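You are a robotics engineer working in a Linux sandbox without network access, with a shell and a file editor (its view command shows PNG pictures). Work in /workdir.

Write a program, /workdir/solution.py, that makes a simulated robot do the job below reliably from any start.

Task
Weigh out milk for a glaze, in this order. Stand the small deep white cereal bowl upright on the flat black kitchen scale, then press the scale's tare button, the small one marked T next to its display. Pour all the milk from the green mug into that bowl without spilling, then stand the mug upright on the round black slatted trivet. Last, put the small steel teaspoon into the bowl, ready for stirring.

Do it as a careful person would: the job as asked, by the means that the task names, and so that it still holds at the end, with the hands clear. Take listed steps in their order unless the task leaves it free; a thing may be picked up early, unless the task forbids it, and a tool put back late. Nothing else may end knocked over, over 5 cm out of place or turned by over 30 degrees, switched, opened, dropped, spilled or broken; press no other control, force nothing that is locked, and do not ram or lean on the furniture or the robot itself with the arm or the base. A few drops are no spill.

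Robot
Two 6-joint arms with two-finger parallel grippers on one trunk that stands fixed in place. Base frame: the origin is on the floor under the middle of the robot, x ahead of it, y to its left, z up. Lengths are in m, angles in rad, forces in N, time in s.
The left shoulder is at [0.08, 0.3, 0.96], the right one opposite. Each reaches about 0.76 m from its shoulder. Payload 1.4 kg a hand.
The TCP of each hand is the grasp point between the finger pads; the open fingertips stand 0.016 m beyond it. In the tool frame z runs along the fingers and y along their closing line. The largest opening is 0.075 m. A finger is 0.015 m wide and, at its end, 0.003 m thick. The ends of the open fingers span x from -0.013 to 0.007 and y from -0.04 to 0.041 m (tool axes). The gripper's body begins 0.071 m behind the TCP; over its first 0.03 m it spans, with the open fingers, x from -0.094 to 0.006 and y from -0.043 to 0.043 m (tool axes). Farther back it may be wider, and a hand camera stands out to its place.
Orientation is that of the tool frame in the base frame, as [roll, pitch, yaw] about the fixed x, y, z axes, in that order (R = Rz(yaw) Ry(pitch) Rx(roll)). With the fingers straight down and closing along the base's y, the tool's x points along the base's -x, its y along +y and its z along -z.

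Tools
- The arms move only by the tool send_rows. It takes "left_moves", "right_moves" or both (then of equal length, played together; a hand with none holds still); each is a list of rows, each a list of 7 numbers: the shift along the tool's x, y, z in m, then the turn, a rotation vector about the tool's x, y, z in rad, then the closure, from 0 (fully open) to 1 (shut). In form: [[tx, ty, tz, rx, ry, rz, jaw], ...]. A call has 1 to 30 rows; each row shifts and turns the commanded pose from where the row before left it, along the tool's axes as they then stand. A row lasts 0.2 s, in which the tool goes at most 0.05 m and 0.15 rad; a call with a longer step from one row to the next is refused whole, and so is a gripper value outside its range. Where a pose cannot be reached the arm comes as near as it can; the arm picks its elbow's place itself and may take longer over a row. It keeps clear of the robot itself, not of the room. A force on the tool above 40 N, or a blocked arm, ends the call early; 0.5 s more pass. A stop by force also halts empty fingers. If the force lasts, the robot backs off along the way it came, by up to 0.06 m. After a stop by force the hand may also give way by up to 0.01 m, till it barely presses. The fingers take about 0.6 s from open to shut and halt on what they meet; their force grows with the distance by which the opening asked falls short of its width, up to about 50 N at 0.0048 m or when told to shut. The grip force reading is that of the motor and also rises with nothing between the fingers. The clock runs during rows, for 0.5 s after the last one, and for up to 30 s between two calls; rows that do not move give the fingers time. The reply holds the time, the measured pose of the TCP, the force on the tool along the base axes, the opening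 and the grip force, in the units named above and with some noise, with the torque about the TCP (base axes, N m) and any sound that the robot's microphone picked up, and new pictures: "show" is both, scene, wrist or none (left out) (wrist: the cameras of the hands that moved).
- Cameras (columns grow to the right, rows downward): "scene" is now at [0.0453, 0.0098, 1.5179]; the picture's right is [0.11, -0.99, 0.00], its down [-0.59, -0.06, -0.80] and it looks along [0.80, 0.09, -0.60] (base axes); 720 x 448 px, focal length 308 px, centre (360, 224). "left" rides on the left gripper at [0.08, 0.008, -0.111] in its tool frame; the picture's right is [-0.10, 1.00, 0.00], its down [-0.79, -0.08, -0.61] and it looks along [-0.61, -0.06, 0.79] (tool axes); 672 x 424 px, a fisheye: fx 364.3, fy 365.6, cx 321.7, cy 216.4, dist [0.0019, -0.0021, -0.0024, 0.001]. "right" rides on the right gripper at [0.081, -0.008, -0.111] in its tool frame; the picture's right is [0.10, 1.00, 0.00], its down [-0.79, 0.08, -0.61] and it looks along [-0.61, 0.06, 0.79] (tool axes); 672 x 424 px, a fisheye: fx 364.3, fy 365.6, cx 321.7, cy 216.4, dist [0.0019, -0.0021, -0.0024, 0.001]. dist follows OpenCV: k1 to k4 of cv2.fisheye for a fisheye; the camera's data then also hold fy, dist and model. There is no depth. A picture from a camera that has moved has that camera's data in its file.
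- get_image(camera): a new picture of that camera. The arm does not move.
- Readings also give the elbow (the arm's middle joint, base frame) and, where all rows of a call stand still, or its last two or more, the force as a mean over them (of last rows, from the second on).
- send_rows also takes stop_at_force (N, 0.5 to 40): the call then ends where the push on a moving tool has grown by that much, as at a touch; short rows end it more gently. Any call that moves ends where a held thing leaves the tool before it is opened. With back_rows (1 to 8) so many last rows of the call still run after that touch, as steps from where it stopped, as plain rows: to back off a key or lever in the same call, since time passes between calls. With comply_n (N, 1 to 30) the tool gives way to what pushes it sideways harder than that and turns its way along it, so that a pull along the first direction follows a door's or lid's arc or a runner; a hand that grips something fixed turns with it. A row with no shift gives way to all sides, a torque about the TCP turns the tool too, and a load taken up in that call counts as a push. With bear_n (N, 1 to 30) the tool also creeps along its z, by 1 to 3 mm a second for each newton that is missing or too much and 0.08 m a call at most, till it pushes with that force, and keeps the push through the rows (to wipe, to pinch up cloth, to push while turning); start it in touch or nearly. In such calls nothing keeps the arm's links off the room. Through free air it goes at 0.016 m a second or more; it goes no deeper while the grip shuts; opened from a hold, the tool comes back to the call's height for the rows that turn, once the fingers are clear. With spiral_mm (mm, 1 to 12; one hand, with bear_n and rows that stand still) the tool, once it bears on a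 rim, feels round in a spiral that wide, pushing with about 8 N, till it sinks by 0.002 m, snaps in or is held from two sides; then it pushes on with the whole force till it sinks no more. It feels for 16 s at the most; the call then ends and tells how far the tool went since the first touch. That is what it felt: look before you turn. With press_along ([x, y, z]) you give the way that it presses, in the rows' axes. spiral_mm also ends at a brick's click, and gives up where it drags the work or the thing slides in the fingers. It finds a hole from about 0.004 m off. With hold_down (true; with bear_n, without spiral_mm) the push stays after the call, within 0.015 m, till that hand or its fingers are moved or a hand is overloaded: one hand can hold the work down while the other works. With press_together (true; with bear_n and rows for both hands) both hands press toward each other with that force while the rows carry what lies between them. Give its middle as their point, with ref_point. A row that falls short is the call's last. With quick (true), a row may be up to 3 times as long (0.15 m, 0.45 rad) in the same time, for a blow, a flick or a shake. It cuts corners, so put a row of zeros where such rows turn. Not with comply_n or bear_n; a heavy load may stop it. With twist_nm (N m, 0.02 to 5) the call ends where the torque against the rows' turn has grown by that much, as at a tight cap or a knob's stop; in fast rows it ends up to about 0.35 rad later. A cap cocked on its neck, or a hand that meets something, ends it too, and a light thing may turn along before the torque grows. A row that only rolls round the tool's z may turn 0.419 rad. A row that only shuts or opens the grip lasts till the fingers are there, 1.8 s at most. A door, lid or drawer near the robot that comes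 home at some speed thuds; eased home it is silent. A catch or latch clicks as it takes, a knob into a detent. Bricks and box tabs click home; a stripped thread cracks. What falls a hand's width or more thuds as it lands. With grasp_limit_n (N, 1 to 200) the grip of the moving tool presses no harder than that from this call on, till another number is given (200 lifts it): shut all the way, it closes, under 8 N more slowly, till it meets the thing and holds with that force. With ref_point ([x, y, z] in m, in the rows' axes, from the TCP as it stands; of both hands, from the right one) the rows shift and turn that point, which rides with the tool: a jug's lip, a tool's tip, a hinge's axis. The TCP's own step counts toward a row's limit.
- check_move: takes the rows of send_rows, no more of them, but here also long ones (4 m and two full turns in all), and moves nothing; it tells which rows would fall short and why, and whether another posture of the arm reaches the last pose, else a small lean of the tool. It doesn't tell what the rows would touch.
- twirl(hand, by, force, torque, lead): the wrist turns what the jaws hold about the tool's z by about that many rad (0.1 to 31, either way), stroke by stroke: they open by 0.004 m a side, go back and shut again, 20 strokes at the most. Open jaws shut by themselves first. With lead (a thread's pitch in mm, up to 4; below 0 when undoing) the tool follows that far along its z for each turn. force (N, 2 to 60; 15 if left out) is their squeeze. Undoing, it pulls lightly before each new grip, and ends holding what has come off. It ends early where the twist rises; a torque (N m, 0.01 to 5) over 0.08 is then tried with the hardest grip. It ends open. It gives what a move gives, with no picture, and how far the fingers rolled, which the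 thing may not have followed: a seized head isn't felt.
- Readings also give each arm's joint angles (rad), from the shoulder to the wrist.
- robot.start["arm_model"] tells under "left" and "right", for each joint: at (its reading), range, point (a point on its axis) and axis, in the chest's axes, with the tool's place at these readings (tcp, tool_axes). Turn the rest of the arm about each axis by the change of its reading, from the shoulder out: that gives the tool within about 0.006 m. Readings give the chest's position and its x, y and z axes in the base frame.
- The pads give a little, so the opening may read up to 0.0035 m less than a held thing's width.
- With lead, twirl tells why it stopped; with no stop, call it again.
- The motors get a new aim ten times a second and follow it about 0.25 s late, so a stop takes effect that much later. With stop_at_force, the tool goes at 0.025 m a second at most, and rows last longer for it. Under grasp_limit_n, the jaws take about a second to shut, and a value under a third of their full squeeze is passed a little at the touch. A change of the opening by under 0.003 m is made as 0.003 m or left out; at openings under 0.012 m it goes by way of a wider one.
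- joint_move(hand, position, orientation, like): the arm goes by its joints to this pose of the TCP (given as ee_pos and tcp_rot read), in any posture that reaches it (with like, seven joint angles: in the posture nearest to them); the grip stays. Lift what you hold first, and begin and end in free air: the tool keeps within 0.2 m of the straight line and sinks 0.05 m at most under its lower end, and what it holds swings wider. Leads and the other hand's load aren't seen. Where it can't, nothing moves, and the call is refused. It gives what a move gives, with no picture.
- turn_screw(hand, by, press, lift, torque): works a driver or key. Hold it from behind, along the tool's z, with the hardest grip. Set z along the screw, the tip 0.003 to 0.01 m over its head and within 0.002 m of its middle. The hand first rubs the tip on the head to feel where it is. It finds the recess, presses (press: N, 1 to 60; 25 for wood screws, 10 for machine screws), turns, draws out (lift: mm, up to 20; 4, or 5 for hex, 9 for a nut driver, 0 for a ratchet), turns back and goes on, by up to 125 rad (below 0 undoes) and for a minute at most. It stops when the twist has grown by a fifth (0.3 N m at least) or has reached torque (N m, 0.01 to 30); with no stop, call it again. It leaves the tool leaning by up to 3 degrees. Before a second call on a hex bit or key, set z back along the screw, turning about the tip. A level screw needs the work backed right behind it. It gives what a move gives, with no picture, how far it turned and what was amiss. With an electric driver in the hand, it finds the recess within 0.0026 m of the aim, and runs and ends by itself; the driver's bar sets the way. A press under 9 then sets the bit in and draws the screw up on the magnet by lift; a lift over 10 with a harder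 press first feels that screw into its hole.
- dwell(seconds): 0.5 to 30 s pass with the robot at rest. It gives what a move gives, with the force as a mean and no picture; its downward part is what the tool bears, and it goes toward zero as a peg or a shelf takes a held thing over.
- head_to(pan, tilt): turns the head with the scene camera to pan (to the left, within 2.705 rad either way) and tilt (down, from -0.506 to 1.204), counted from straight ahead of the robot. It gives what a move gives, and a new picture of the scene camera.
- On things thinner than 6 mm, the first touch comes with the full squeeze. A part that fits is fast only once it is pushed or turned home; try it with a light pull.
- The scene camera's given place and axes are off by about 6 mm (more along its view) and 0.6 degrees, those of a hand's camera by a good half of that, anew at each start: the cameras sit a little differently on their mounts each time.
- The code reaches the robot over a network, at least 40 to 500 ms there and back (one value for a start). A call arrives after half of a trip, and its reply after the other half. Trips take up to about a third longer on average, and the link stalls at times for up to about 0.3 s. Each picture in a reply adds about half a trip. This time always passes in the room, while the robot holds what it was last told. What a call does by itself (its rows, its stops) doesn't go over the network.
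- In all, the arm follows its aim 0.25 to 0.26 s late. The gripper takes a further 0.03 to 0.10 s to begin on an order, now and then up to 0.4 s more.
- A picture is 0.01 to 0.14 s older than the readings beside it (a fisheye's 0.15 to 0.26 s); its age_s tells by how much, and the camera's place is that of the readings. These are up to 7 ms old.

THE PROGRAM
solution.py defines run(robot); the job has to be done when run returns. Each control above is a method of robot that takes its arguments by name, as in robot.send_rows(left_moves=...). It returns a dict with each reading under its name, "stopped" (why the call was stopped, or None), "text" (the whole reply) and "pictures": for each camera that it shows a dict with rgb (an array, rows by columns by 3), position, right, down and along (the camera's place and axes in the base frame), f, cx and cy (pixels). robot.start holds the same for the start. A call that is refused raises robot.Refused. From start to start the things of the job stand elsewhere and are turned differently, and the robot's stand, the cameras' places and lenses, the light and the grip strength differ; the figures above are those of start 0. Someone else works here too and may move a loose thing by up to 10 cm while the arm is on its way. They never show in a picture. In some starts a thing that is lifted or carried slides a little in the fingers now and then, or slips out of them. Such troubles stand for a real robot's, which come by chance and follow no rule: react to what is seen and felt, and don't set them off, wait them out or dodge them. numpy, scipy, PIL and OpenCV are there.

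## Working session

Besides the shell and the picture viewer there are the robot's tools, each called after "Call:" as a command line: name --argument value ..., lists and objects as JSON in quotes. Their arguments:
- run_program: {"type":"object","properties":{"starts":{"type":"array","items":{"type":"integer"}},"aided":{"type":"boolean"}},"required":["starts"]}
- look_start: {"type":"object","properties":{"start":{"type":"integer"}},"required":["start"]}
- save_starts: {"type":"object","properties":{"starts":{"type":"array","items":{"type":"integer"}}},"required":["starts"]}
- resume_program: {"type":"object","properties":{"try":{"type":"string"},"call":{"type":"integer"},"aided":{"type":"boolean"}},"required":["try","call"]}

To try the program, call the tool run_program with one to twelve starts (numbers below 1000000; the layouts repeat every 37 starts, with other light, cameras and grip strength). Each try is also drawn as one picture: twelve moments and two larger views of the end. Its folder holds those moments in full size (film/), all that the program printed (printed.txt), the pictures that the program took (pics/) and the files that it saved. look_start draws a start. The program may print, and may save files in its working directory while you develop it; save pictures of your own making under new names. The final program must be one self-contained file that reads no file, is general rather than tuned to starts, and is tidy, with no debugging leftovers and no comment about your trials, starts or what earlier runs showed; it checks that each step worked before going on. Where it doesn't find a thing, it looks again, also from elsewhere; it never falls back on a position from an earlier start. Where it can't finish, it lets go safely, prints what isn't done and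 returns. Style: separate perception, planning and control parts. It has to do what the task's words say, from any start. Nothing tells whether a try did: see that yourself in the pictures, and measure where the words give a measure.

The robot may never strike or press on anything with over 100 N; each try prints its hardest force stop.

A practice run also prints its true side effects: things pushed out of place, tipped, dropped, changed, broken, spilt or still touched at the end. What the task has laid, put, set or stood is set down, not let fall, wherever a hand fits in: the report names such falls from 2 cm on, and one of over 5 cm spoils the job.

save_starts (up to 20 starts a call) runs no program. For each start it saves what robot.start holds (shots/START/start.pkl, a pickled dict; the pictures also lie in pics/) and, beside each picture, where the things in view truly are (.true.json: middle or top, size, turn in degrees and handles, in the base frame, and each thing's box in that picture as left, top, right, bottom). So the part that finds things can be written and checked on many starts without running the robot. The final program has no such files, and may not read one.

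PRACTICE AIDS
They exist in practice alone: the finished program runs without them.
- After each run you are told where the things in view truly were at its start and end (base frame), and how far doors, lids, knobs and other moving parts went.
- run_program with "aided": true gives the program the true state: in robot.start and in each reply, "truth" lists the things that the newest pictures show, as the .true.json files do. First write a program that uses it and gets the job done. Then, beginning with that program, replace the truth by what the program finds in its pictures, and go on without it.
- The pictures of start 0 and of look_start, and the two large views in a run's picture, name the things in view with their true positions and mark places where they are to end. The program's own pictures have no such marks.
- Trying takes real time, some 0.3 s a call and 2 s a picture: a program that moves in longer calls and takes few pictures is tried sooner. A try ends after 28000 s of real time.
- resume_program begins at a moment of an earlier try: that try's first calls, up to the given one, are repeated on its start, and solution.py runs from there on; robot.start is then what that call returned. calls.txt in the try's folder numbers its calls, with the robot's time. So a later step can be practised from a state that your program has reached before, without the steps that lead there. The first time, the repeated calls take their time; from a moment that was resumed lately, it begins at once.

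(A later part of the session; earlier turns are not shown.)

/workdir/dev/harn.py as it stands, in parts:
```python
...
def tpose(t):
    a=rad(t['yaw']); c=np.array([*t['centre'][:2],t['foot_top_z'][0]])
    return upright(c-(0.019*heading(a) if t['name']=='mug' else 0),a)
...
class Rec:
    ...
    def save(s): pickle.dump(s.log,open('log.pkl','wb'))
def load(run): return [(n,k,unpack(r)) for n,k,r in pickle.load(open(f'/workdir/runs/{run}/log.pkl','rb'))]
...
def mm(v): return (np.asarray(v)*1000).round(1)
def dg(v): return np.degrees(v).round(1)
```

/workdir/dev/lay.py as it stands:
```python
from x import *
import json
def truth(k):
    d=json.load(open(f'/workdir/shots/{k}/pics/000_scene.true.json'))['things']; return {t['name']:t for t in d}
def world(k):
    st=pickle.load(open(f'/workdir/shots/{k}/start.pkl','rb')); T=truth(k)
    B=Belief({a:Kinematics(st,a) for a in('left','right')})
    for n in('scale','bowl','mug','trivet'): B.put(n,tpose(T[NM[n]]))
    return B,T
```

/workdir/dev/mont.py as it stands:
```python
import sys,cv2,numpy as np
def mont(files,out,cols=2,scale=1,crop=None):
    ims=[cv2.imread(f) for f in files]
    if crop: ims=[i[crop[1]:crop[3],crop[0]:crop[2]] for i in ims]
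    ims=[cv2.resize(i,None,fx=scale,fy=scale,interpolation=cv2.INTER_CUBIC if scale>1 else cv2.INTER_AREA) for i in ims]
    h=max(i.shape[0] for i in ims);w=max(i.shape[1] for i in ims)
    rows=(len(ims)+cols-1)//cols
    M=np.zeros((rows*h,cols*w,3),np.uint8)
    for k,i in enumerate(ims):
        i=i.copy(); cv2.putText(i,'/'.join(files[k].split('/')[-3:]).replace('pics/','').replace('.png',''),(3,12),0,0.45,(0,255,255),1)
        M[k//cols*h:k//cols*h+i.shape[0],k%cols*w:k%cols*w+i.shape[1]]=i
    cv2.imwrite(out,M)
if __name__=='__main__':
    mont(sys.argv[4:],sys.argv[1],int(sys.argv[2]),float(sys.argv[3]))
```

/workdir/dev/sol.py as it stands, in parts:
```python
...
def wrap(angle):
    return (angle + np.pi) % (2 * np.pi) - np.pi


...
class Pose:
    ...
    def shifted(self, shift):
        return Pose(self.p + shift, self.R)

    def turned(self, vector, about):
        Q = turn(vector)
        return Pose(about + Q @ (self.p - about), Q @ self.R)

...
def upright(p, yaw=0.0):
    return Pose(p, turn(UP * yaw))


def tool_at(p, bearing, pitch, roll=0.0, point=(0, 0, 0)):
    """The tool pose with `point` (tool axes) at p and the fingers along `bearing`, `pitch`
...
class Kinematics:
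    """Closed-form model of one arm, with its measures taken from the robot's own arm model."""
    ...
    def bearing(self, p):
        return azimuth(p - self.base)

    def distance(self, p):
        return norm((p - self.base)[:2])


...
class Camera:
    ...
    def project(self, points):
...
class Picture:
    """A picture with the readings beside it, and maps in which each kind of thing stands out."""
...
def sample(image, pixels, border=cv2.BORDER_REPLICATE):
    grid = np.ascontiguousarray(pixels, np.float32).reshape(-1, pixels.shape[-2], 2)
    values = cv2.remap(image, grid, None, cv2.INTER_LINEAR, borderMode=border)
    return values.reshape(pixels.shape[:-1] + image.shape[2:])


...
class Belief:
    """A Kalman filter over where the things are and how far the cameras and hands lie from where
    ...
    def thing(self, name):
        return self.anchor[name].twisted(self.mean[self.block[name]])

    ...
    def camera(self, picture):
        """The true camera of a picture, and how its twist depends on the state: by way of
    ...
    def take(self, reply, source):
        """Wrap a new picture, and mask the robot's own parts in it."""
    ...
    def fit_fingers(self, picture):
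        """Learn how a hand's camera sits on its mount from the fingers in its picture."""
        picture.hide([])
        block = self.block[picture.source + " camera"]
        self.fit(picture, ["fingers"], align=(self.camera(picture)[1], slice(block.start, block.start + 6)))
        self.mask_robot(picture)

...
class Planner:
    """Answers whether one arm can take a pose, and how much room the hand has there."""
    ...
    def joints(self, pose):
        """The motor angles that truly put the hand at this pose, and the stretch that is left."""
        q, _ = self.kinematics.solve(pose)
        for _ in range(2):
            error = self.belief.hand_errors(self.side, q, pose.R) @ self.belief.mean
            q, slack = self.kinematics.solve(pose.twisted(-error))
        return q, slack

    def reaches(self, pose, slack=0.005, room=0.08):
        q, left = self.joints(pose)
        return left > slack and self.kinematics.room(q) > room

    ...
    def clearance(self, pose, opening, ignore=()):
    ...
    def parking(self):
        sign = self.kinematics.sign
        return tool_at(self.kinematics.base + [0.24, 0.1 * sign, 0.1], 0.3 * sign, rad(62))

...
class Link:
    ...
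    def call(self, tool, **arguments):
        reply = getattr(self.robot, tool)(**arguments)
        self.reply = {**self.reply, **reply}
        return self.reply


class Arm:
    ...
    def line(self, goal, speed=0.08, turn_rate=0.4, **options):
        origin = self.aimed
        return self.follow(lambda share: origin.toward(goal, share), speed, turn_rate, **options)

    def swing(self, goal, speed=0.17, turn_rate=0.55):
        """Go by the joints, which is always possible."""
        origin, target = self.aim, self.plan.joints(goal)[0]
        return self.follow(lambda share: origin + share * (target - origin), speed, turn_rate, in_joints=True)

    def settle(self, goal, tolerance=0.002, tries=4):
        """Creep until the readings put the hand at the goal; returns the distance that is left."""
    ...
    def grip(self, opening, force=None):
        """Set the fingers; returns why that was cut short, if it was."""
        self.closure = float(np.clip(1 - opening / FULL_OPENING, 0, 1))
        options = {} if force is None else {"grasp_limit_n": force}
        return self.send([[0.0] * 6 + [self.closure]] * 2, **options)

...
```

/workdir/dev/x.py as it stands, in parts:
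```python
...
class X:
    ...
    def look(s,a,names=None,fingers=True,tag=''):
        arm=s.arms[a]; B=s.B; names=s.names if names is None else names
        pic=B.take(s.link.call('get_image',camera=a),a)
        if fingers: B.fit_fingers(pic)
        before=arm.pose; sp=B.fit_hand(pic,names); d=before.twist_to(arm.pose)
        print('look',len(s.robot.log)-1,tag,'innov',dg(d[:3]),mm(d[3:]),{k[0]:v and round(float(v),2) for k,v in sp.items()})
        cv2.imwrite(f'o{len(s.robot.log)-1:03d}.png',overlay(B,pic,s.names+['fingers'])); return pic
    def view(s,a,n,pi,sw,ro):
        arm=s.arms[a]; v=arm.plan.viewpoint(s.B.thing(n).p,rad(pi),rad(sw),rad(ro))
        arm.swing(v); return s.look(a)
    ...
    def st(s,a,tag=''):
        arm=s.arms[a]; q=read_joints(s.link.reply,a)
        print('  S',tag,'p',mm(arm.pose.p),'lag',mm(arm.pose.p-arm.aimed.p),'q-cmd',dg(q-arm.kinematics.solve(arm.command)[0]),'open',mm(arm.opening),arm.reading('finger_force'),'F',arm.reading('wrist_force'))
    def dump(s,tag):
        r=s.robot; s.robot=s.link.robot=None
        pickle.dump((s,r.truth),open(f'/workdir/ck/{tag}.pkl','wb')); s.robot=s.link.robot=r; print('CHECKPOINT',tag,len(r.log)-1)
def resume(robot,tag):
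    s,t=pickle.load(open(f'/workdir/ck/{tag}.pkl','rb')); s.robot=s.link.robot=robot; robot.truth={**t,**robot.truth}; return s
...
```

```bash
cd /workdir; python - <<'E'
import sys; sys.path.insert(0,'/workdir/dev')
from harn import *
for run,rng in (('007_start14',range(22,36)),('012_start14',range(15,21))):
    L=load(run)
    for i in rng:
        n,k,r=L[i]
        if 't' in r: print(i,n,r['t'],r['right_opening'],r['right_finger_force'],mm(r['right_ee_pos']),dg(r['right_tcp_rot']),[m[-1] for m in k.get('right_moves',[])][:2])
        else: print(i,n,list(r))
E
```

```text
22 send_rows 38.8 0.0747 13.5 [ 695.7 -120.2  980.7] [-178.    72.4 -161.6] [1.0, 1.0]
23 get_image ['stopped', 'text', 'taken', 'truth', 'pictures']
24 send_rows 41.4 0.0745 12.8 [ 691.6 -122.1  983.3] [-178.1   70.2 -161.6] [1.0, 1.0]
25 get_image ['stopped', 'text', 'taken', 'truth', 'pictures']
26 send_rows 44.4 0.0743 11.8 [ 671.  -127.4  981.1] [-178.    70.1 -161.5] [1.0, 1.0]
27 get_image ['stopped', 'text', 'taken', 'truth', 'pictures']
28 dwell 49.0 0.0743 12.8 [ 670.8 -127.5  981. ] [-178.    70.1 -161.5] []
29 get_image ['stopped', 'text', 'taken', 'truth', 'pictures']
30 get_image ['stopped', 'text', 'taken', 'truth', 'pictures']
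31 send_rows 52.2 0.0742 11.8 [ 675.7 -126.4  978.5] [-177.9   72.7 -161.4] [1.0, 1.0]
32 send_rows 53.6 0.0742 11.4 [ 675.7 -126.4  978.5] [-177.9   72.7 -161.4] [0.0, 0.0]
33 get_image ['stopped', 'text', 'taken', 'truth', 'pictures']
34 send_rows 56.1 0.0739 9.8 [ 632.2 -138.2  979.2] [-178.8   68.2 -162.1] [0.0, 0.0]
35 get_image ['stopped', 'text', 'taken', 'truth', 'pictures']
15 get_image ['stopped', 'text', 'taken', 'truth', 'pictures']
16 send_rows 47.6 0.0741 33.4 [ 659.1 -132.2  972.2] [-177.3   71.3 -152.1] [0.19999999999999996, 0.19999999999999996]
17 send_rows 49.4 0.075 0.1 [ 659.2 -131.3  971.9] [-177.4   71.3 -152.1] [0.0, 0.0]
18 get_image ['stopped', 'text', 'taken', 'truth', 'pictures']
19 send_rows 52.5 0.075 0.2 [ 621.9 -151.   973.9] [-178.3   69.9 -153.5] [0.0, 0.0]
20 get_image ['stopped', 'text', 'taken', 'truth', 'pictures']
```

```bash
cd /workdir; cat > solution.py <<'E'
import sys
sys.path.insert(0,'/workdir/dev')
from x import *
def run(robot):
    robot=Rec(robot)
    try:
        s=resume(robot,'b7'); B=s.B; a='left'; arm=s.arms[a]; K=arm.kinematics
        s.arms['right'].swing(s.arms['right'].plan.parking())
        arm.grip(0,200); s.view(a,'scale',60,0,-60)
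        tip=np.array([-0.004,-0.003,0.017])
        def P(h): 
            p=B.thing('scale')@BUTTON; return tool_at(p+h*UP,K.bearing(p),rad(50),rad(-80),point=tip)
        print(arm.plan.joints(P(0)),arm.plan.clearance(P(0),0,['scale']))
        arm.swing(P(0.08)); arm.line(P(0.03)); s.look(a); arm.line(P(0.012),speed=.03); arm.settle(P(0.012),.002,2); s.look(a)
        arm.weight_at=tip
        for F in (1.5,3,6):
            arm.line(P(-0.003),speed=0.02); s.st(a,'touch'); arm.line(arm.aimed,weight=-F); s.st(a,'press'); s.link.call('get_image',camera=a); print(robot.truth['kitchen scale tare button']['now'])
            arm.line(arm.aimed,weight=0); arm.line(P(0.02),speed=.03); s.st(a,'up'); s.look(a)
        arm.line(P(0.09)); arm.grip(0.075)
        t=robot.truth['teaspoon']; c=np.array([*t['centre'][:2],TABLE_Z]); print(t)
        for pi,sw,ro,d in ((85,0,70,0.03),(80,0,-100,0.03),(48,0,0,0.02),(52,25,0,0.02),(52,-25,0,0.02)):
            v=tool_at(c,K.bearing(c)+rad(sw),rad(pi),rad(ro),point=(0,0,d+0.03)); print(arm.plan.reaches(v),arm.plan.clearance(v,.075))
            arm.swing(v.shifted(0.05*UP)); arm.line(v); s.look(a); arm.line(v.shifted(0.05*UP))
        s.dump('t7')
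    finally: robot.save()
E
```

```text
(no output)
```

Call:
resume_program --try "009_start7" --call 43 --aided true

```text
start 7: the program ran to its end; ended at 138 s after 50 calls; force stops 0; side effects: none; picture: runs/013_start7/film.png
truly, at the start (base frame, m): cereal bowl middle [0.685, 0.355, 0.914], turned 6.0 degrees; kitchen scale middle [0.68, 0.135, 0.889], turned -90.0 degrees; kitchen scale tare button middle [0.594, 0.08, 0.899], slid to -0.0 (shut 0.0, open 0.002); mug middle [0.641, -0.026, 0.927], turned -158.0 degrees; trivet middle [0.714, -0.228, 0.889], turned -180.0 degrees; teaspoon middle [0.523, 0.307, 0.887], turned -115.0 degrees
truly, at the end (base frame, m): cereal bowl middle [0.694, 0.136, 0.932], turned -16.0 degrees; kitchen scale middle [0.68, 0.135, 0.889], turned -90.0 degrees; kitchen scale tare button middle [0.594, 0.08, 0.899], slid to -0.0 (shut 0.0, open 0.002); mug middle [0.641, -0.026, 0.927], turned -158.0 degrees; trivet middle [0.714, -0.228, 0.889], turned -180.0 degrees; teaspoon middle [0.523, 0.307, 0.887], turned -115.0 degrees; cutlery drawer middle [0.731, 0.099, 0.725], slid to 0.0 (shut 0.0, open 0.4); tongs middle [0.946, 0.369, 0.895], turned 2.0 degrees
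truly, parts that move: kitchen scale tare button slides from 0 (shut) to 2 (open) mm: -0 at the start, -0 to 2 on the way, -0 at the end; cutlery drawer slides from 0 (shut) to 400 (open) mm: 0 at the start, 0 to 0 on the way, 0 at the end
9634493, 0.29924928, 1.50062945,
       1.31400628]), np.float64(0.09855210877313908)) 0.016610421388247535
look 7  innov [ 0.2  0.  -0.1] [-0.2  1.6 -1.7] {'s': 0.88, 'b': 1.0, 'm': 0.92, 't': None}
look 10  innov [-0.   0.  -0.1] [ 0.2  0.3 -0.5] {'s': 0.88, 'b': 1.0, 'm': 0.94, 't': None}
    #11> heard: click
  S touch p [575.   85.2 913.5] lag [2.2 0.  5. ] q-cmd [-0.2 -1.  -0.8  0.6 -0.4 -0.3] open 0.0 40.0 F [-0.5, 0.4, 2.5]
  S press p [575.3  84.8 911.8] lag [ 2.5 -0.3  3.2] q-cmd [-0.1 -1.6 -0.6 -1.8 -0.7  0.2] open 0.0 40.0 F [-3.4, 1.9, 3.1]
0.002
  S up p [574.7  85.5 934. ] lag [2.  0.3 2.5] q-cmd [-0.2  0.9  0.3 -0.2 -0.4 -0. ] open 0.0 39.8 F [0.2, 0.7, -2.7]
look 16  innov [ 0.  0. -0.] [-0.1 -0.  -0.6] {'s': 0.91, 'b': 1.0, 'm': 0.92, 't': None}
    #17> heard: click
  S touch p [574.3  85.4 913. ] lag [1.6 0.2 4.5] q-cmd [-0.1 -1.1 -0.7  0.5 -0.   0.1] open 0.0 40.3 F [0.3, 0.8, 3.8]
  S press p [574.   85.8 910.3] lag [1.3 0.6 1.7] q-cmd [-0.2 -2.3 -1.  -3.  -0.9  0.4] open 0.0 40.3 F [-3.3, 1.0, 4.8]
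0.002
  S up p [573.9  85.7 933.4] lag [1.2 0.4 1.8] q-cmd [-0.2  0.8  0.4 -0.2 -0.4  0.1] open 0.0 40.5 F [0.3, -0.1, -2.8]
look 22  innov [ 0.  0. -0.] [-0.1  0.1 -0.3] {'s': 0.89, 'b': 1.0, 'm': 0.92, 't': None}
    #23> heard: click
  S touch p [575.1  85.6 913.1] lag [2.4 0.3 4.6] q-cmd [-0.2 -1.2 -0.4  0.  -0.1  0.2] open 0.0 40.4 F [1.9, 0.7, 3.1]
  S press p [574.1  85.5 908.9] lag [1.4 0.2 0.4] q-cmd [-0.1 -3.3 -1.8 -6.1 -1.3  1.1] open 0.0 40.7 F [1.2, -0.1, 8.0]
0.002
  S up p [574.3  85.5 932. ] lag [1.7 0.2 0.5] q-cmd [-0.2  1.1  0.2 -0.2 -0.2  0.1] open 0.0 40.1 F [3.8, -0.7, -1.9]
look 28  innov [0. 0. 0.] [-0.   0.  -0.2] {'s': 0.89, 'b': 1.0, 'm': 0.9, 't': None}
{'name': 'teaspoon', 'centre': [0.523, 0.307, 0.887], 'size': [0.14, 0.029, 0.014], 'yaw': -115.0, 'tilt': 0, 'foot_top_z': [0.88, 0.894], 'handles': [[0.531, 0.325, 0.887]]}
True 0.03967554334058665
look 33  innov [0. 0. 0.] [0. 0. 0.] {'s': None, 'b': None, 'm': None, 't': None}
True 0.03544060549207073
look 37  innov [0. 0. 0.] [0. 0. 0.] {'s': None, 'b': None, 'm': None, 't': None}
True 0.025503750361740244
look 41  innov [-0.3 -0.5 -0. ] [ 2.2 -1.2  4.6] {'s': 0.74, 'b': None, 'm': 0.79, 't': np.float64(0.0)}
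True 0.027003382309425675
look 45  innov [-0.1 -0.1 -0. ] [-0.2 -1.1  0.9] {'s': 0.74, 'b': 0.36, 'm': None, 't': None}
True 0.027003382309425675
look 49  innov [-0.2  0.  -0.1] [0.4 0.5 1.4] {'s': 0.57, 'b': 0.53, 'm': None, 't': 0.72}
CHECKPOINT t7 50
```

```bash
cd /workdir/runs/013_start7; head -16 printed.txt | cut -c1-170; ls pics | grep left.png; python ../../dev/mont.py /tmp/m.png 3 0.75 $(ls pics/*left.png | tail -13 | sed -n '1,3p;5p;7p;8,13p')
```

```text
look 4  innov [ 0.3 -0.   0.2] [-0.2  1.6 -0.2] {'s': 0.68, 'b': 1.0, 'm': None, 't': None}
(array([0.3015168 , 0.61237208, 1.49634493, 0.29924928, 1.50062945,
       1.31400628]), np.float64(0.09855210877313908)) 0.016610421388247535
look 7  innov [ 0.2  0.  -0.1] [-0.2  1.6 -1.7] {'s': 0.88, 'b': 1.0, 'm': 0.92, 't': None}
look 10  innov [-0.   0.  -0.1] [ 0.2  0.3 -0.5] {'s': 0.88, 'b': 1.0, 'm': 0.94, 't': None}
    #11> heard: click
  S touch p [575.   85.2 913.5] lag [2.2 0.  5. ] q-cmd [-0.2 -1.  -0.8  0.6 -0.4 -0.3] open 0.0 40.0 F [-0.5, 0.4, 2.5]
  S press p [575.3  84.8 911.8] lag [ 2.5 -0.3  3.2] q-cmd [-0.1 -1.6 -0.6 -1.8 -0.7  0.2] open 0.0 40.0 F [-3.4, 1.9, 3.1]
0.002
  S up p [574.7  85.5 934. ] lag [2.  0.3 2.5] q-cmd [-0.2  0.9  0.3 -0.2 -0.4 -0. ] open 0.0 39.8 F [0.2, 0.7, -2.7]
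look 16  innov [ 0.  0. -0.] [-0.1 -0.  -0.6] {'s': 0.91, 'b': 1.0, 'm': 0.92, 't': None}
    #17> heard: click
  S touch p [574.3  85.4 913. ] lag [1.6 0.2 4.5] q-cmd [-0.1 -1.1 -0.7  0.5 -0.   0.1] open 0.0 40.3 F [0.3, 0.8, 3.8]
  S press p [574.   85.8 910.3] lag [1.3 0.6 1.7] q-cmd [-0.2 -2.3 -1.  -3.  -0.9  0.4] open 0.0 40.3 F [-3.3, 1.0, 4.8]
0.002
  S up p [573.9  85.7 933.4] lag [1.2 0.4 1.8] q-cmd [-0.2  0.8  0.4 -0.2 -0.4  0.1] open 0.0 40.5 F [0.3, -0.1, -2.8]
059_left.png
063_left.png
066_left.png
070_left.png
073_left.png
077_left.png
081_left.png
085_left.png
089_left.png
095_left.png
100_left.png
105_left.png
110_left.png
114_left.png
```

View /tmp/m.png

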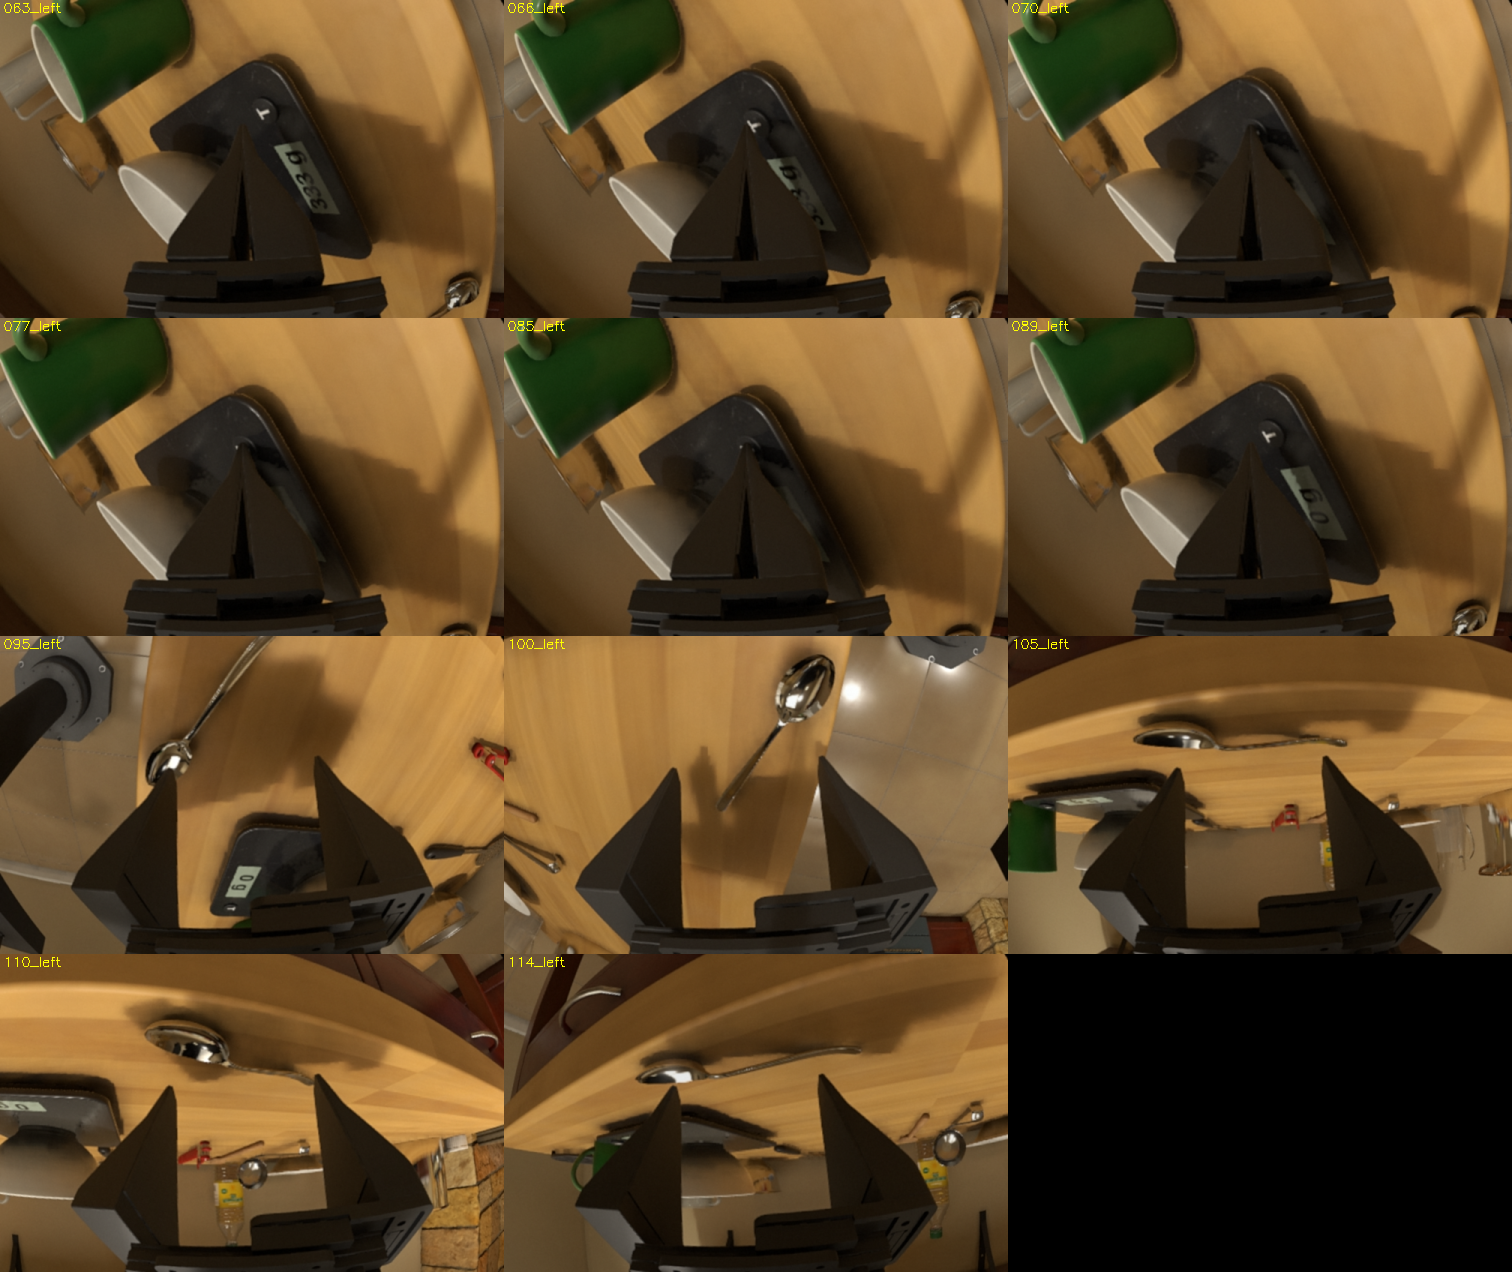

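```bash
cd /workdir; cat > dev/spoonshape.py <<'E'
from x import *
s,t=pickle.load(open('/workdir/ck/t7.pkl','rb')); B=s.B; L=load('013_start7')
T=t['teaspoon']; off=B.thing('scale').p-tpose(t['kitchen scale']).p; print(off)
S=upright(np.array([*T['centre'][:2],TABLE_Z])+off,rad(T['yaw'])); rows=[]
last=None
for i,(n,k,r) in enumerate(L):
    if 't' in r: last=r
    if i in(33,37,41,45,49):
        pic=Picture({**last,**r},'left'); B.last_joints={}; cam=B.camera(pic)[0]; rgb=r['pictures']['left']['rgb'][...,::-1]
        u=np.arange(-.085,.085,.000125)
        if i<40: v=np.arange(.022,-.022,-.000125); P=np.stack([*np.meshgrid(u,v),np.full((len(v),len(u)),.006)],-1)
        else: v=np.arange(.022,-.006,-.000125); a,b=np.meshgrid(u,v); P=np.stack([a,0*a,b],-1)
        im=sample(np.ascontiguousarray(rgb),cam.project(S@P)).copy()
        for x in range(-80,81,10): cv2.line(im,(int((x+85)*8),0),(int((x+85)*8),12),(255,0,0)); cv2.putText(im,str(x),(int((x+85)*8),22),0,.4,(255,0,0))
        for y in(0,5,10,15): im[int((22-y)*8),::6]=(0,0,255) if y==0 else (255,255,0)
        rows.append(im)
cv2.imwrite('/tmp/m.png',np.vstack(rows))
E
cd dev; python spoonshape.py
```

```text
[-0.00725878  0.00324576 -0.00017476]
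```

View /tmp/m.png

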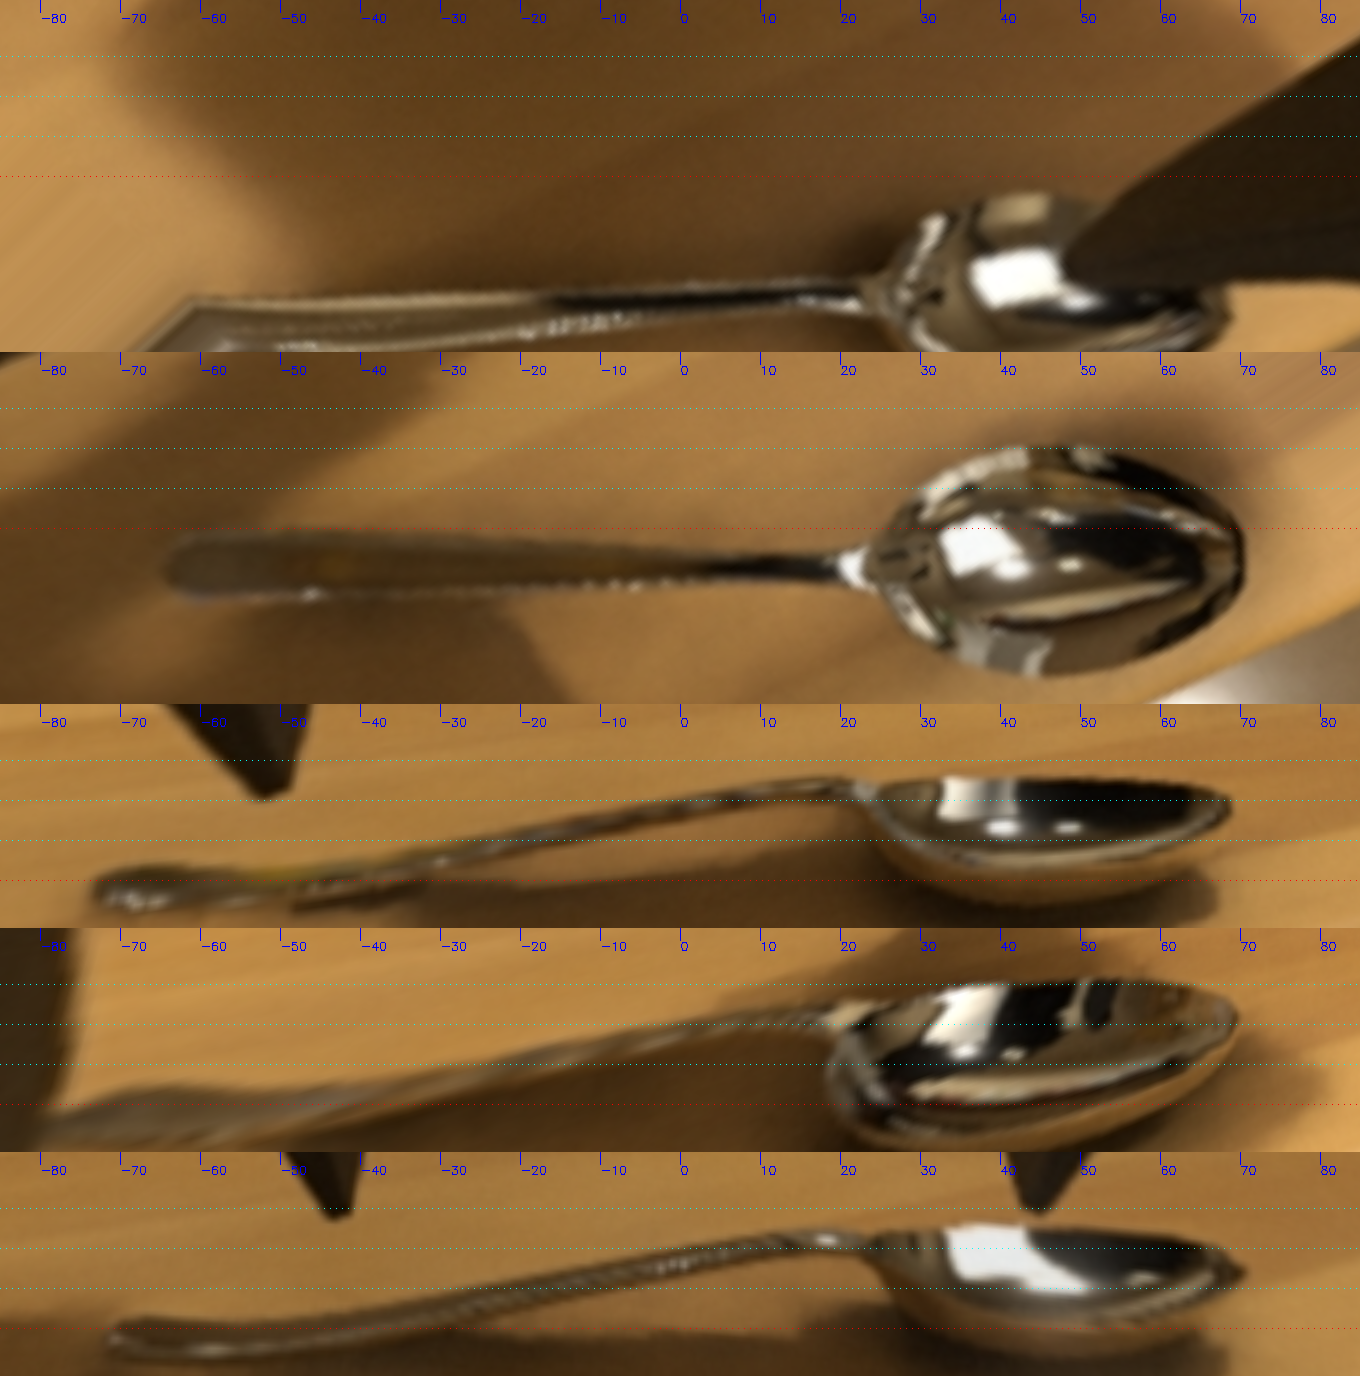

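```bash
cd /workdir; cat > dev/t_sp0.py <<'E'
from lay import *
ims=[]
for k in range(0,40,1):
    st=pickle.load(open(f'/workdir/shots/{k}/start.pkl','rb')); T=truth(k)
    if 'teaspoon' not in T: continue
    pic=Picture(st,'scene'); S=tpose(T['teaspoon']); u=np.arange(-.1,.1,.001); v=np.arange(.04,-.04,-.001)
    P=np.stack([*np.meshgrid(u,v),np.full((len(v),len(u)),.006)],-1); px=pic.camera.project(S@P)
    im=sample(np.ascontiguousarray(st['pictures']['scene']['rgb'][...,::-1]),px); g=sample(pic.maps['grey'],px)
    g=np.clip((g-np.median(g))*250+60,0,255).astype(np.uint8); im=im.copy(); cv2.putText(im,str(k),(2,12),0,.4,(255,255,255))
    ims.append(np.vstack([im,cv2.cvtColor(g,cv2.COLOR_GRAY2BGR)]))
print(len(ims)); ims=ims[:35]
cv2.imwrite('/tmp/m.png',np.vstack([np.hstack(ims[i:i+7]) for i in range(0,35,7)]))
E
cd dev; python t_sp0.py
```

```text
40
```

View /tmp/m.png

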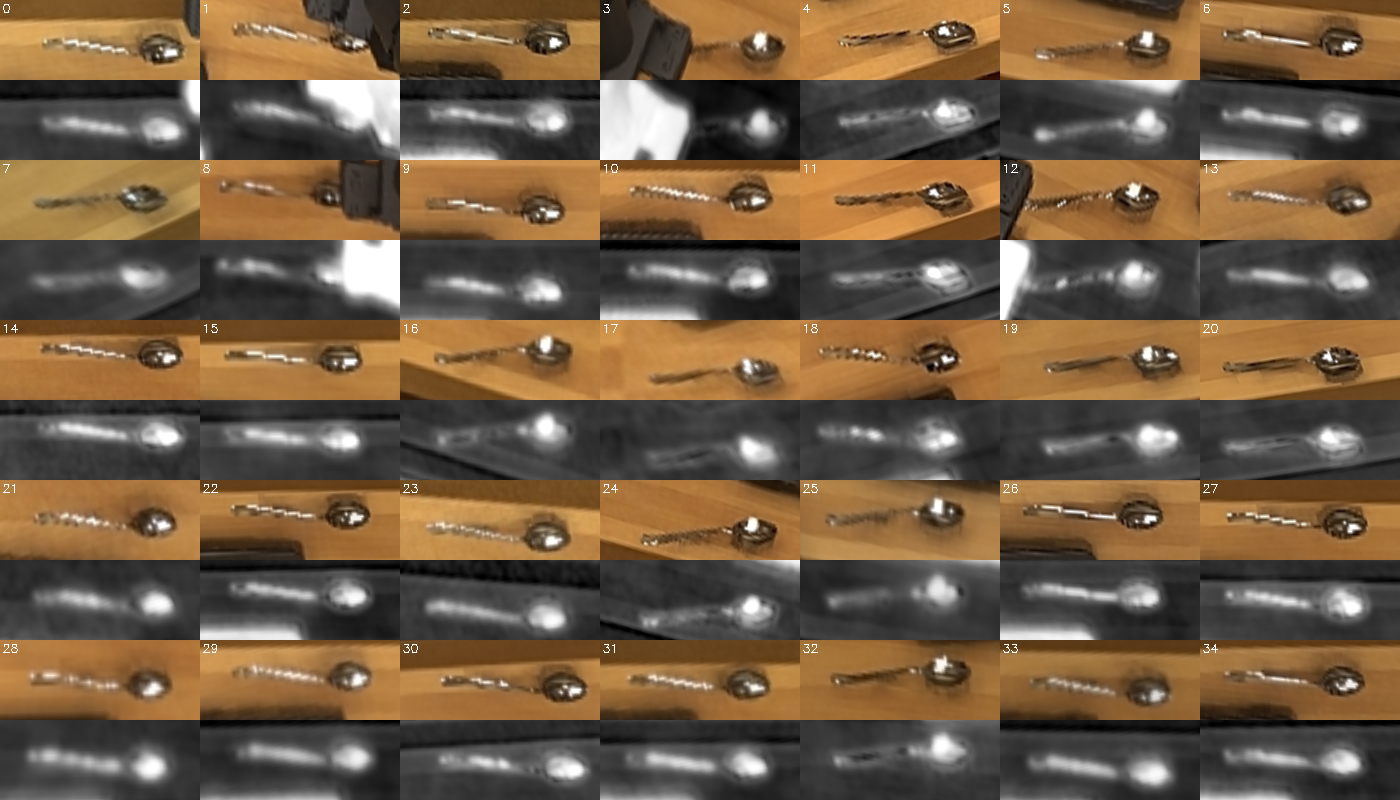

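```bash
cd /workdir/dev; cat > t_fing.py <<'E'
from lay import *
M={'left':[],'right':[]}
for k in range(40):
    st=pickle.load(open(f'/workdir/shots/{k}/start.pkl','rb'))
    B=Belief({a:Kinematics(st,a) for a in('left','right')})
    for a in M:
        pic=B.take(st,a); B.fit_fingers(pic); m=B.mean[B.block[a+' camera']]
        if np.any(m): M[a].append(m.copy())
for a in M:
    m=np.array(M[a]); print(a,len(m),'mean',dg(m.mean(0)[:3]),mm(m.mean(0)[3:]),'sd',dg(m.std(0)[:3]),mm(m.std(0)[3:]))
o=[]
for k in range(37):
    B,T=world(k); K=B.kinematics['left']; S=tpose(T['teaspoon']); g=S@np.array([-.042,0,0])
    o.append(f"{k}:{K.distance(g):.2f}/{dg(wrap(S.yaw-K.bearing(g)-np.pi)):.0f}/{K.distance(B.thing('scale').p):.2f}")
print(' '.join(o))
P=Planner('left',B)
for al in(0,20,30):
  out=[]
  for be in(0,6,12,18):
    r=.4
    while True:
        p=K.base*[1,1,0]+[r,0,TABLE_Z]; g=tool_at(p,0,rad(90),rad(90),point=(0,0,.017)); g=g.turned(g.R[:,1]*rad(al),p).turned(np.array([0,-rad(be),0]),p)
        if not P.reaches(g,.004): break
        r+=.002
    out.append(round(r,3))
  print(al,out)
E
python t_fing.py
```

```text
left 35 mean [-0.   0.   0.1] [0.5 1.  3.1] sd [0.1 0.  0.1] [1.4 1.8 4.3]
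right 40 mean [-0.1  0.   0. ] [-0.2  0.9  2.9] sd [0.1 0.1 0.1] [2.  2.  3.3]
0:0.52/-72/0.68 1:0.51/-72/0.67 2:0.52/-66/0.67 3:0.46/113/0.61 4:0.50/95/0.67 5:0.48/122/0.65 6:0.51/-71/0.66 7:0.48/60/0.64 8:0.48/-73/0.66 9:0.50/-74/0.64 10:0.47/-70/0.61 11:0.47/65/0.63 12:0.46/120/0.68 13:0.50/-80/0.67 14:0.46/-69/0.63 15:0.46/-69/0.64 16:0.44/110/0.67 17:0.52/72/0.63 18:0.53/-80/0.68 19:0.47/86/0.64 20:0.45/84/0.64 21:0.50/-75/0.65 22:0.48/-64/0.63 23:0.50/-58/0.65 24:0.46/123/0.68 25:0.47/111/0.65 26:0.48/-70/0.62 27:0.46/-70/0.62 28:0.53/-65/0.68 29:0.52/-72/0.66 30:0.45/-77/0.67 31:0.46/-70/0.61 32:0.50/98/0.67 33:0.52/-72/0.67 34:0.52/-72/0.67 35:0.44/110/0.66 36:0.56/94/0.74
0 [0.49, 0.528, 0.556, 0.584]
20 [0.48, 0.518, 0.544, 0.57]
30 [0.47, 0.506, 0.534, 0.556]
```

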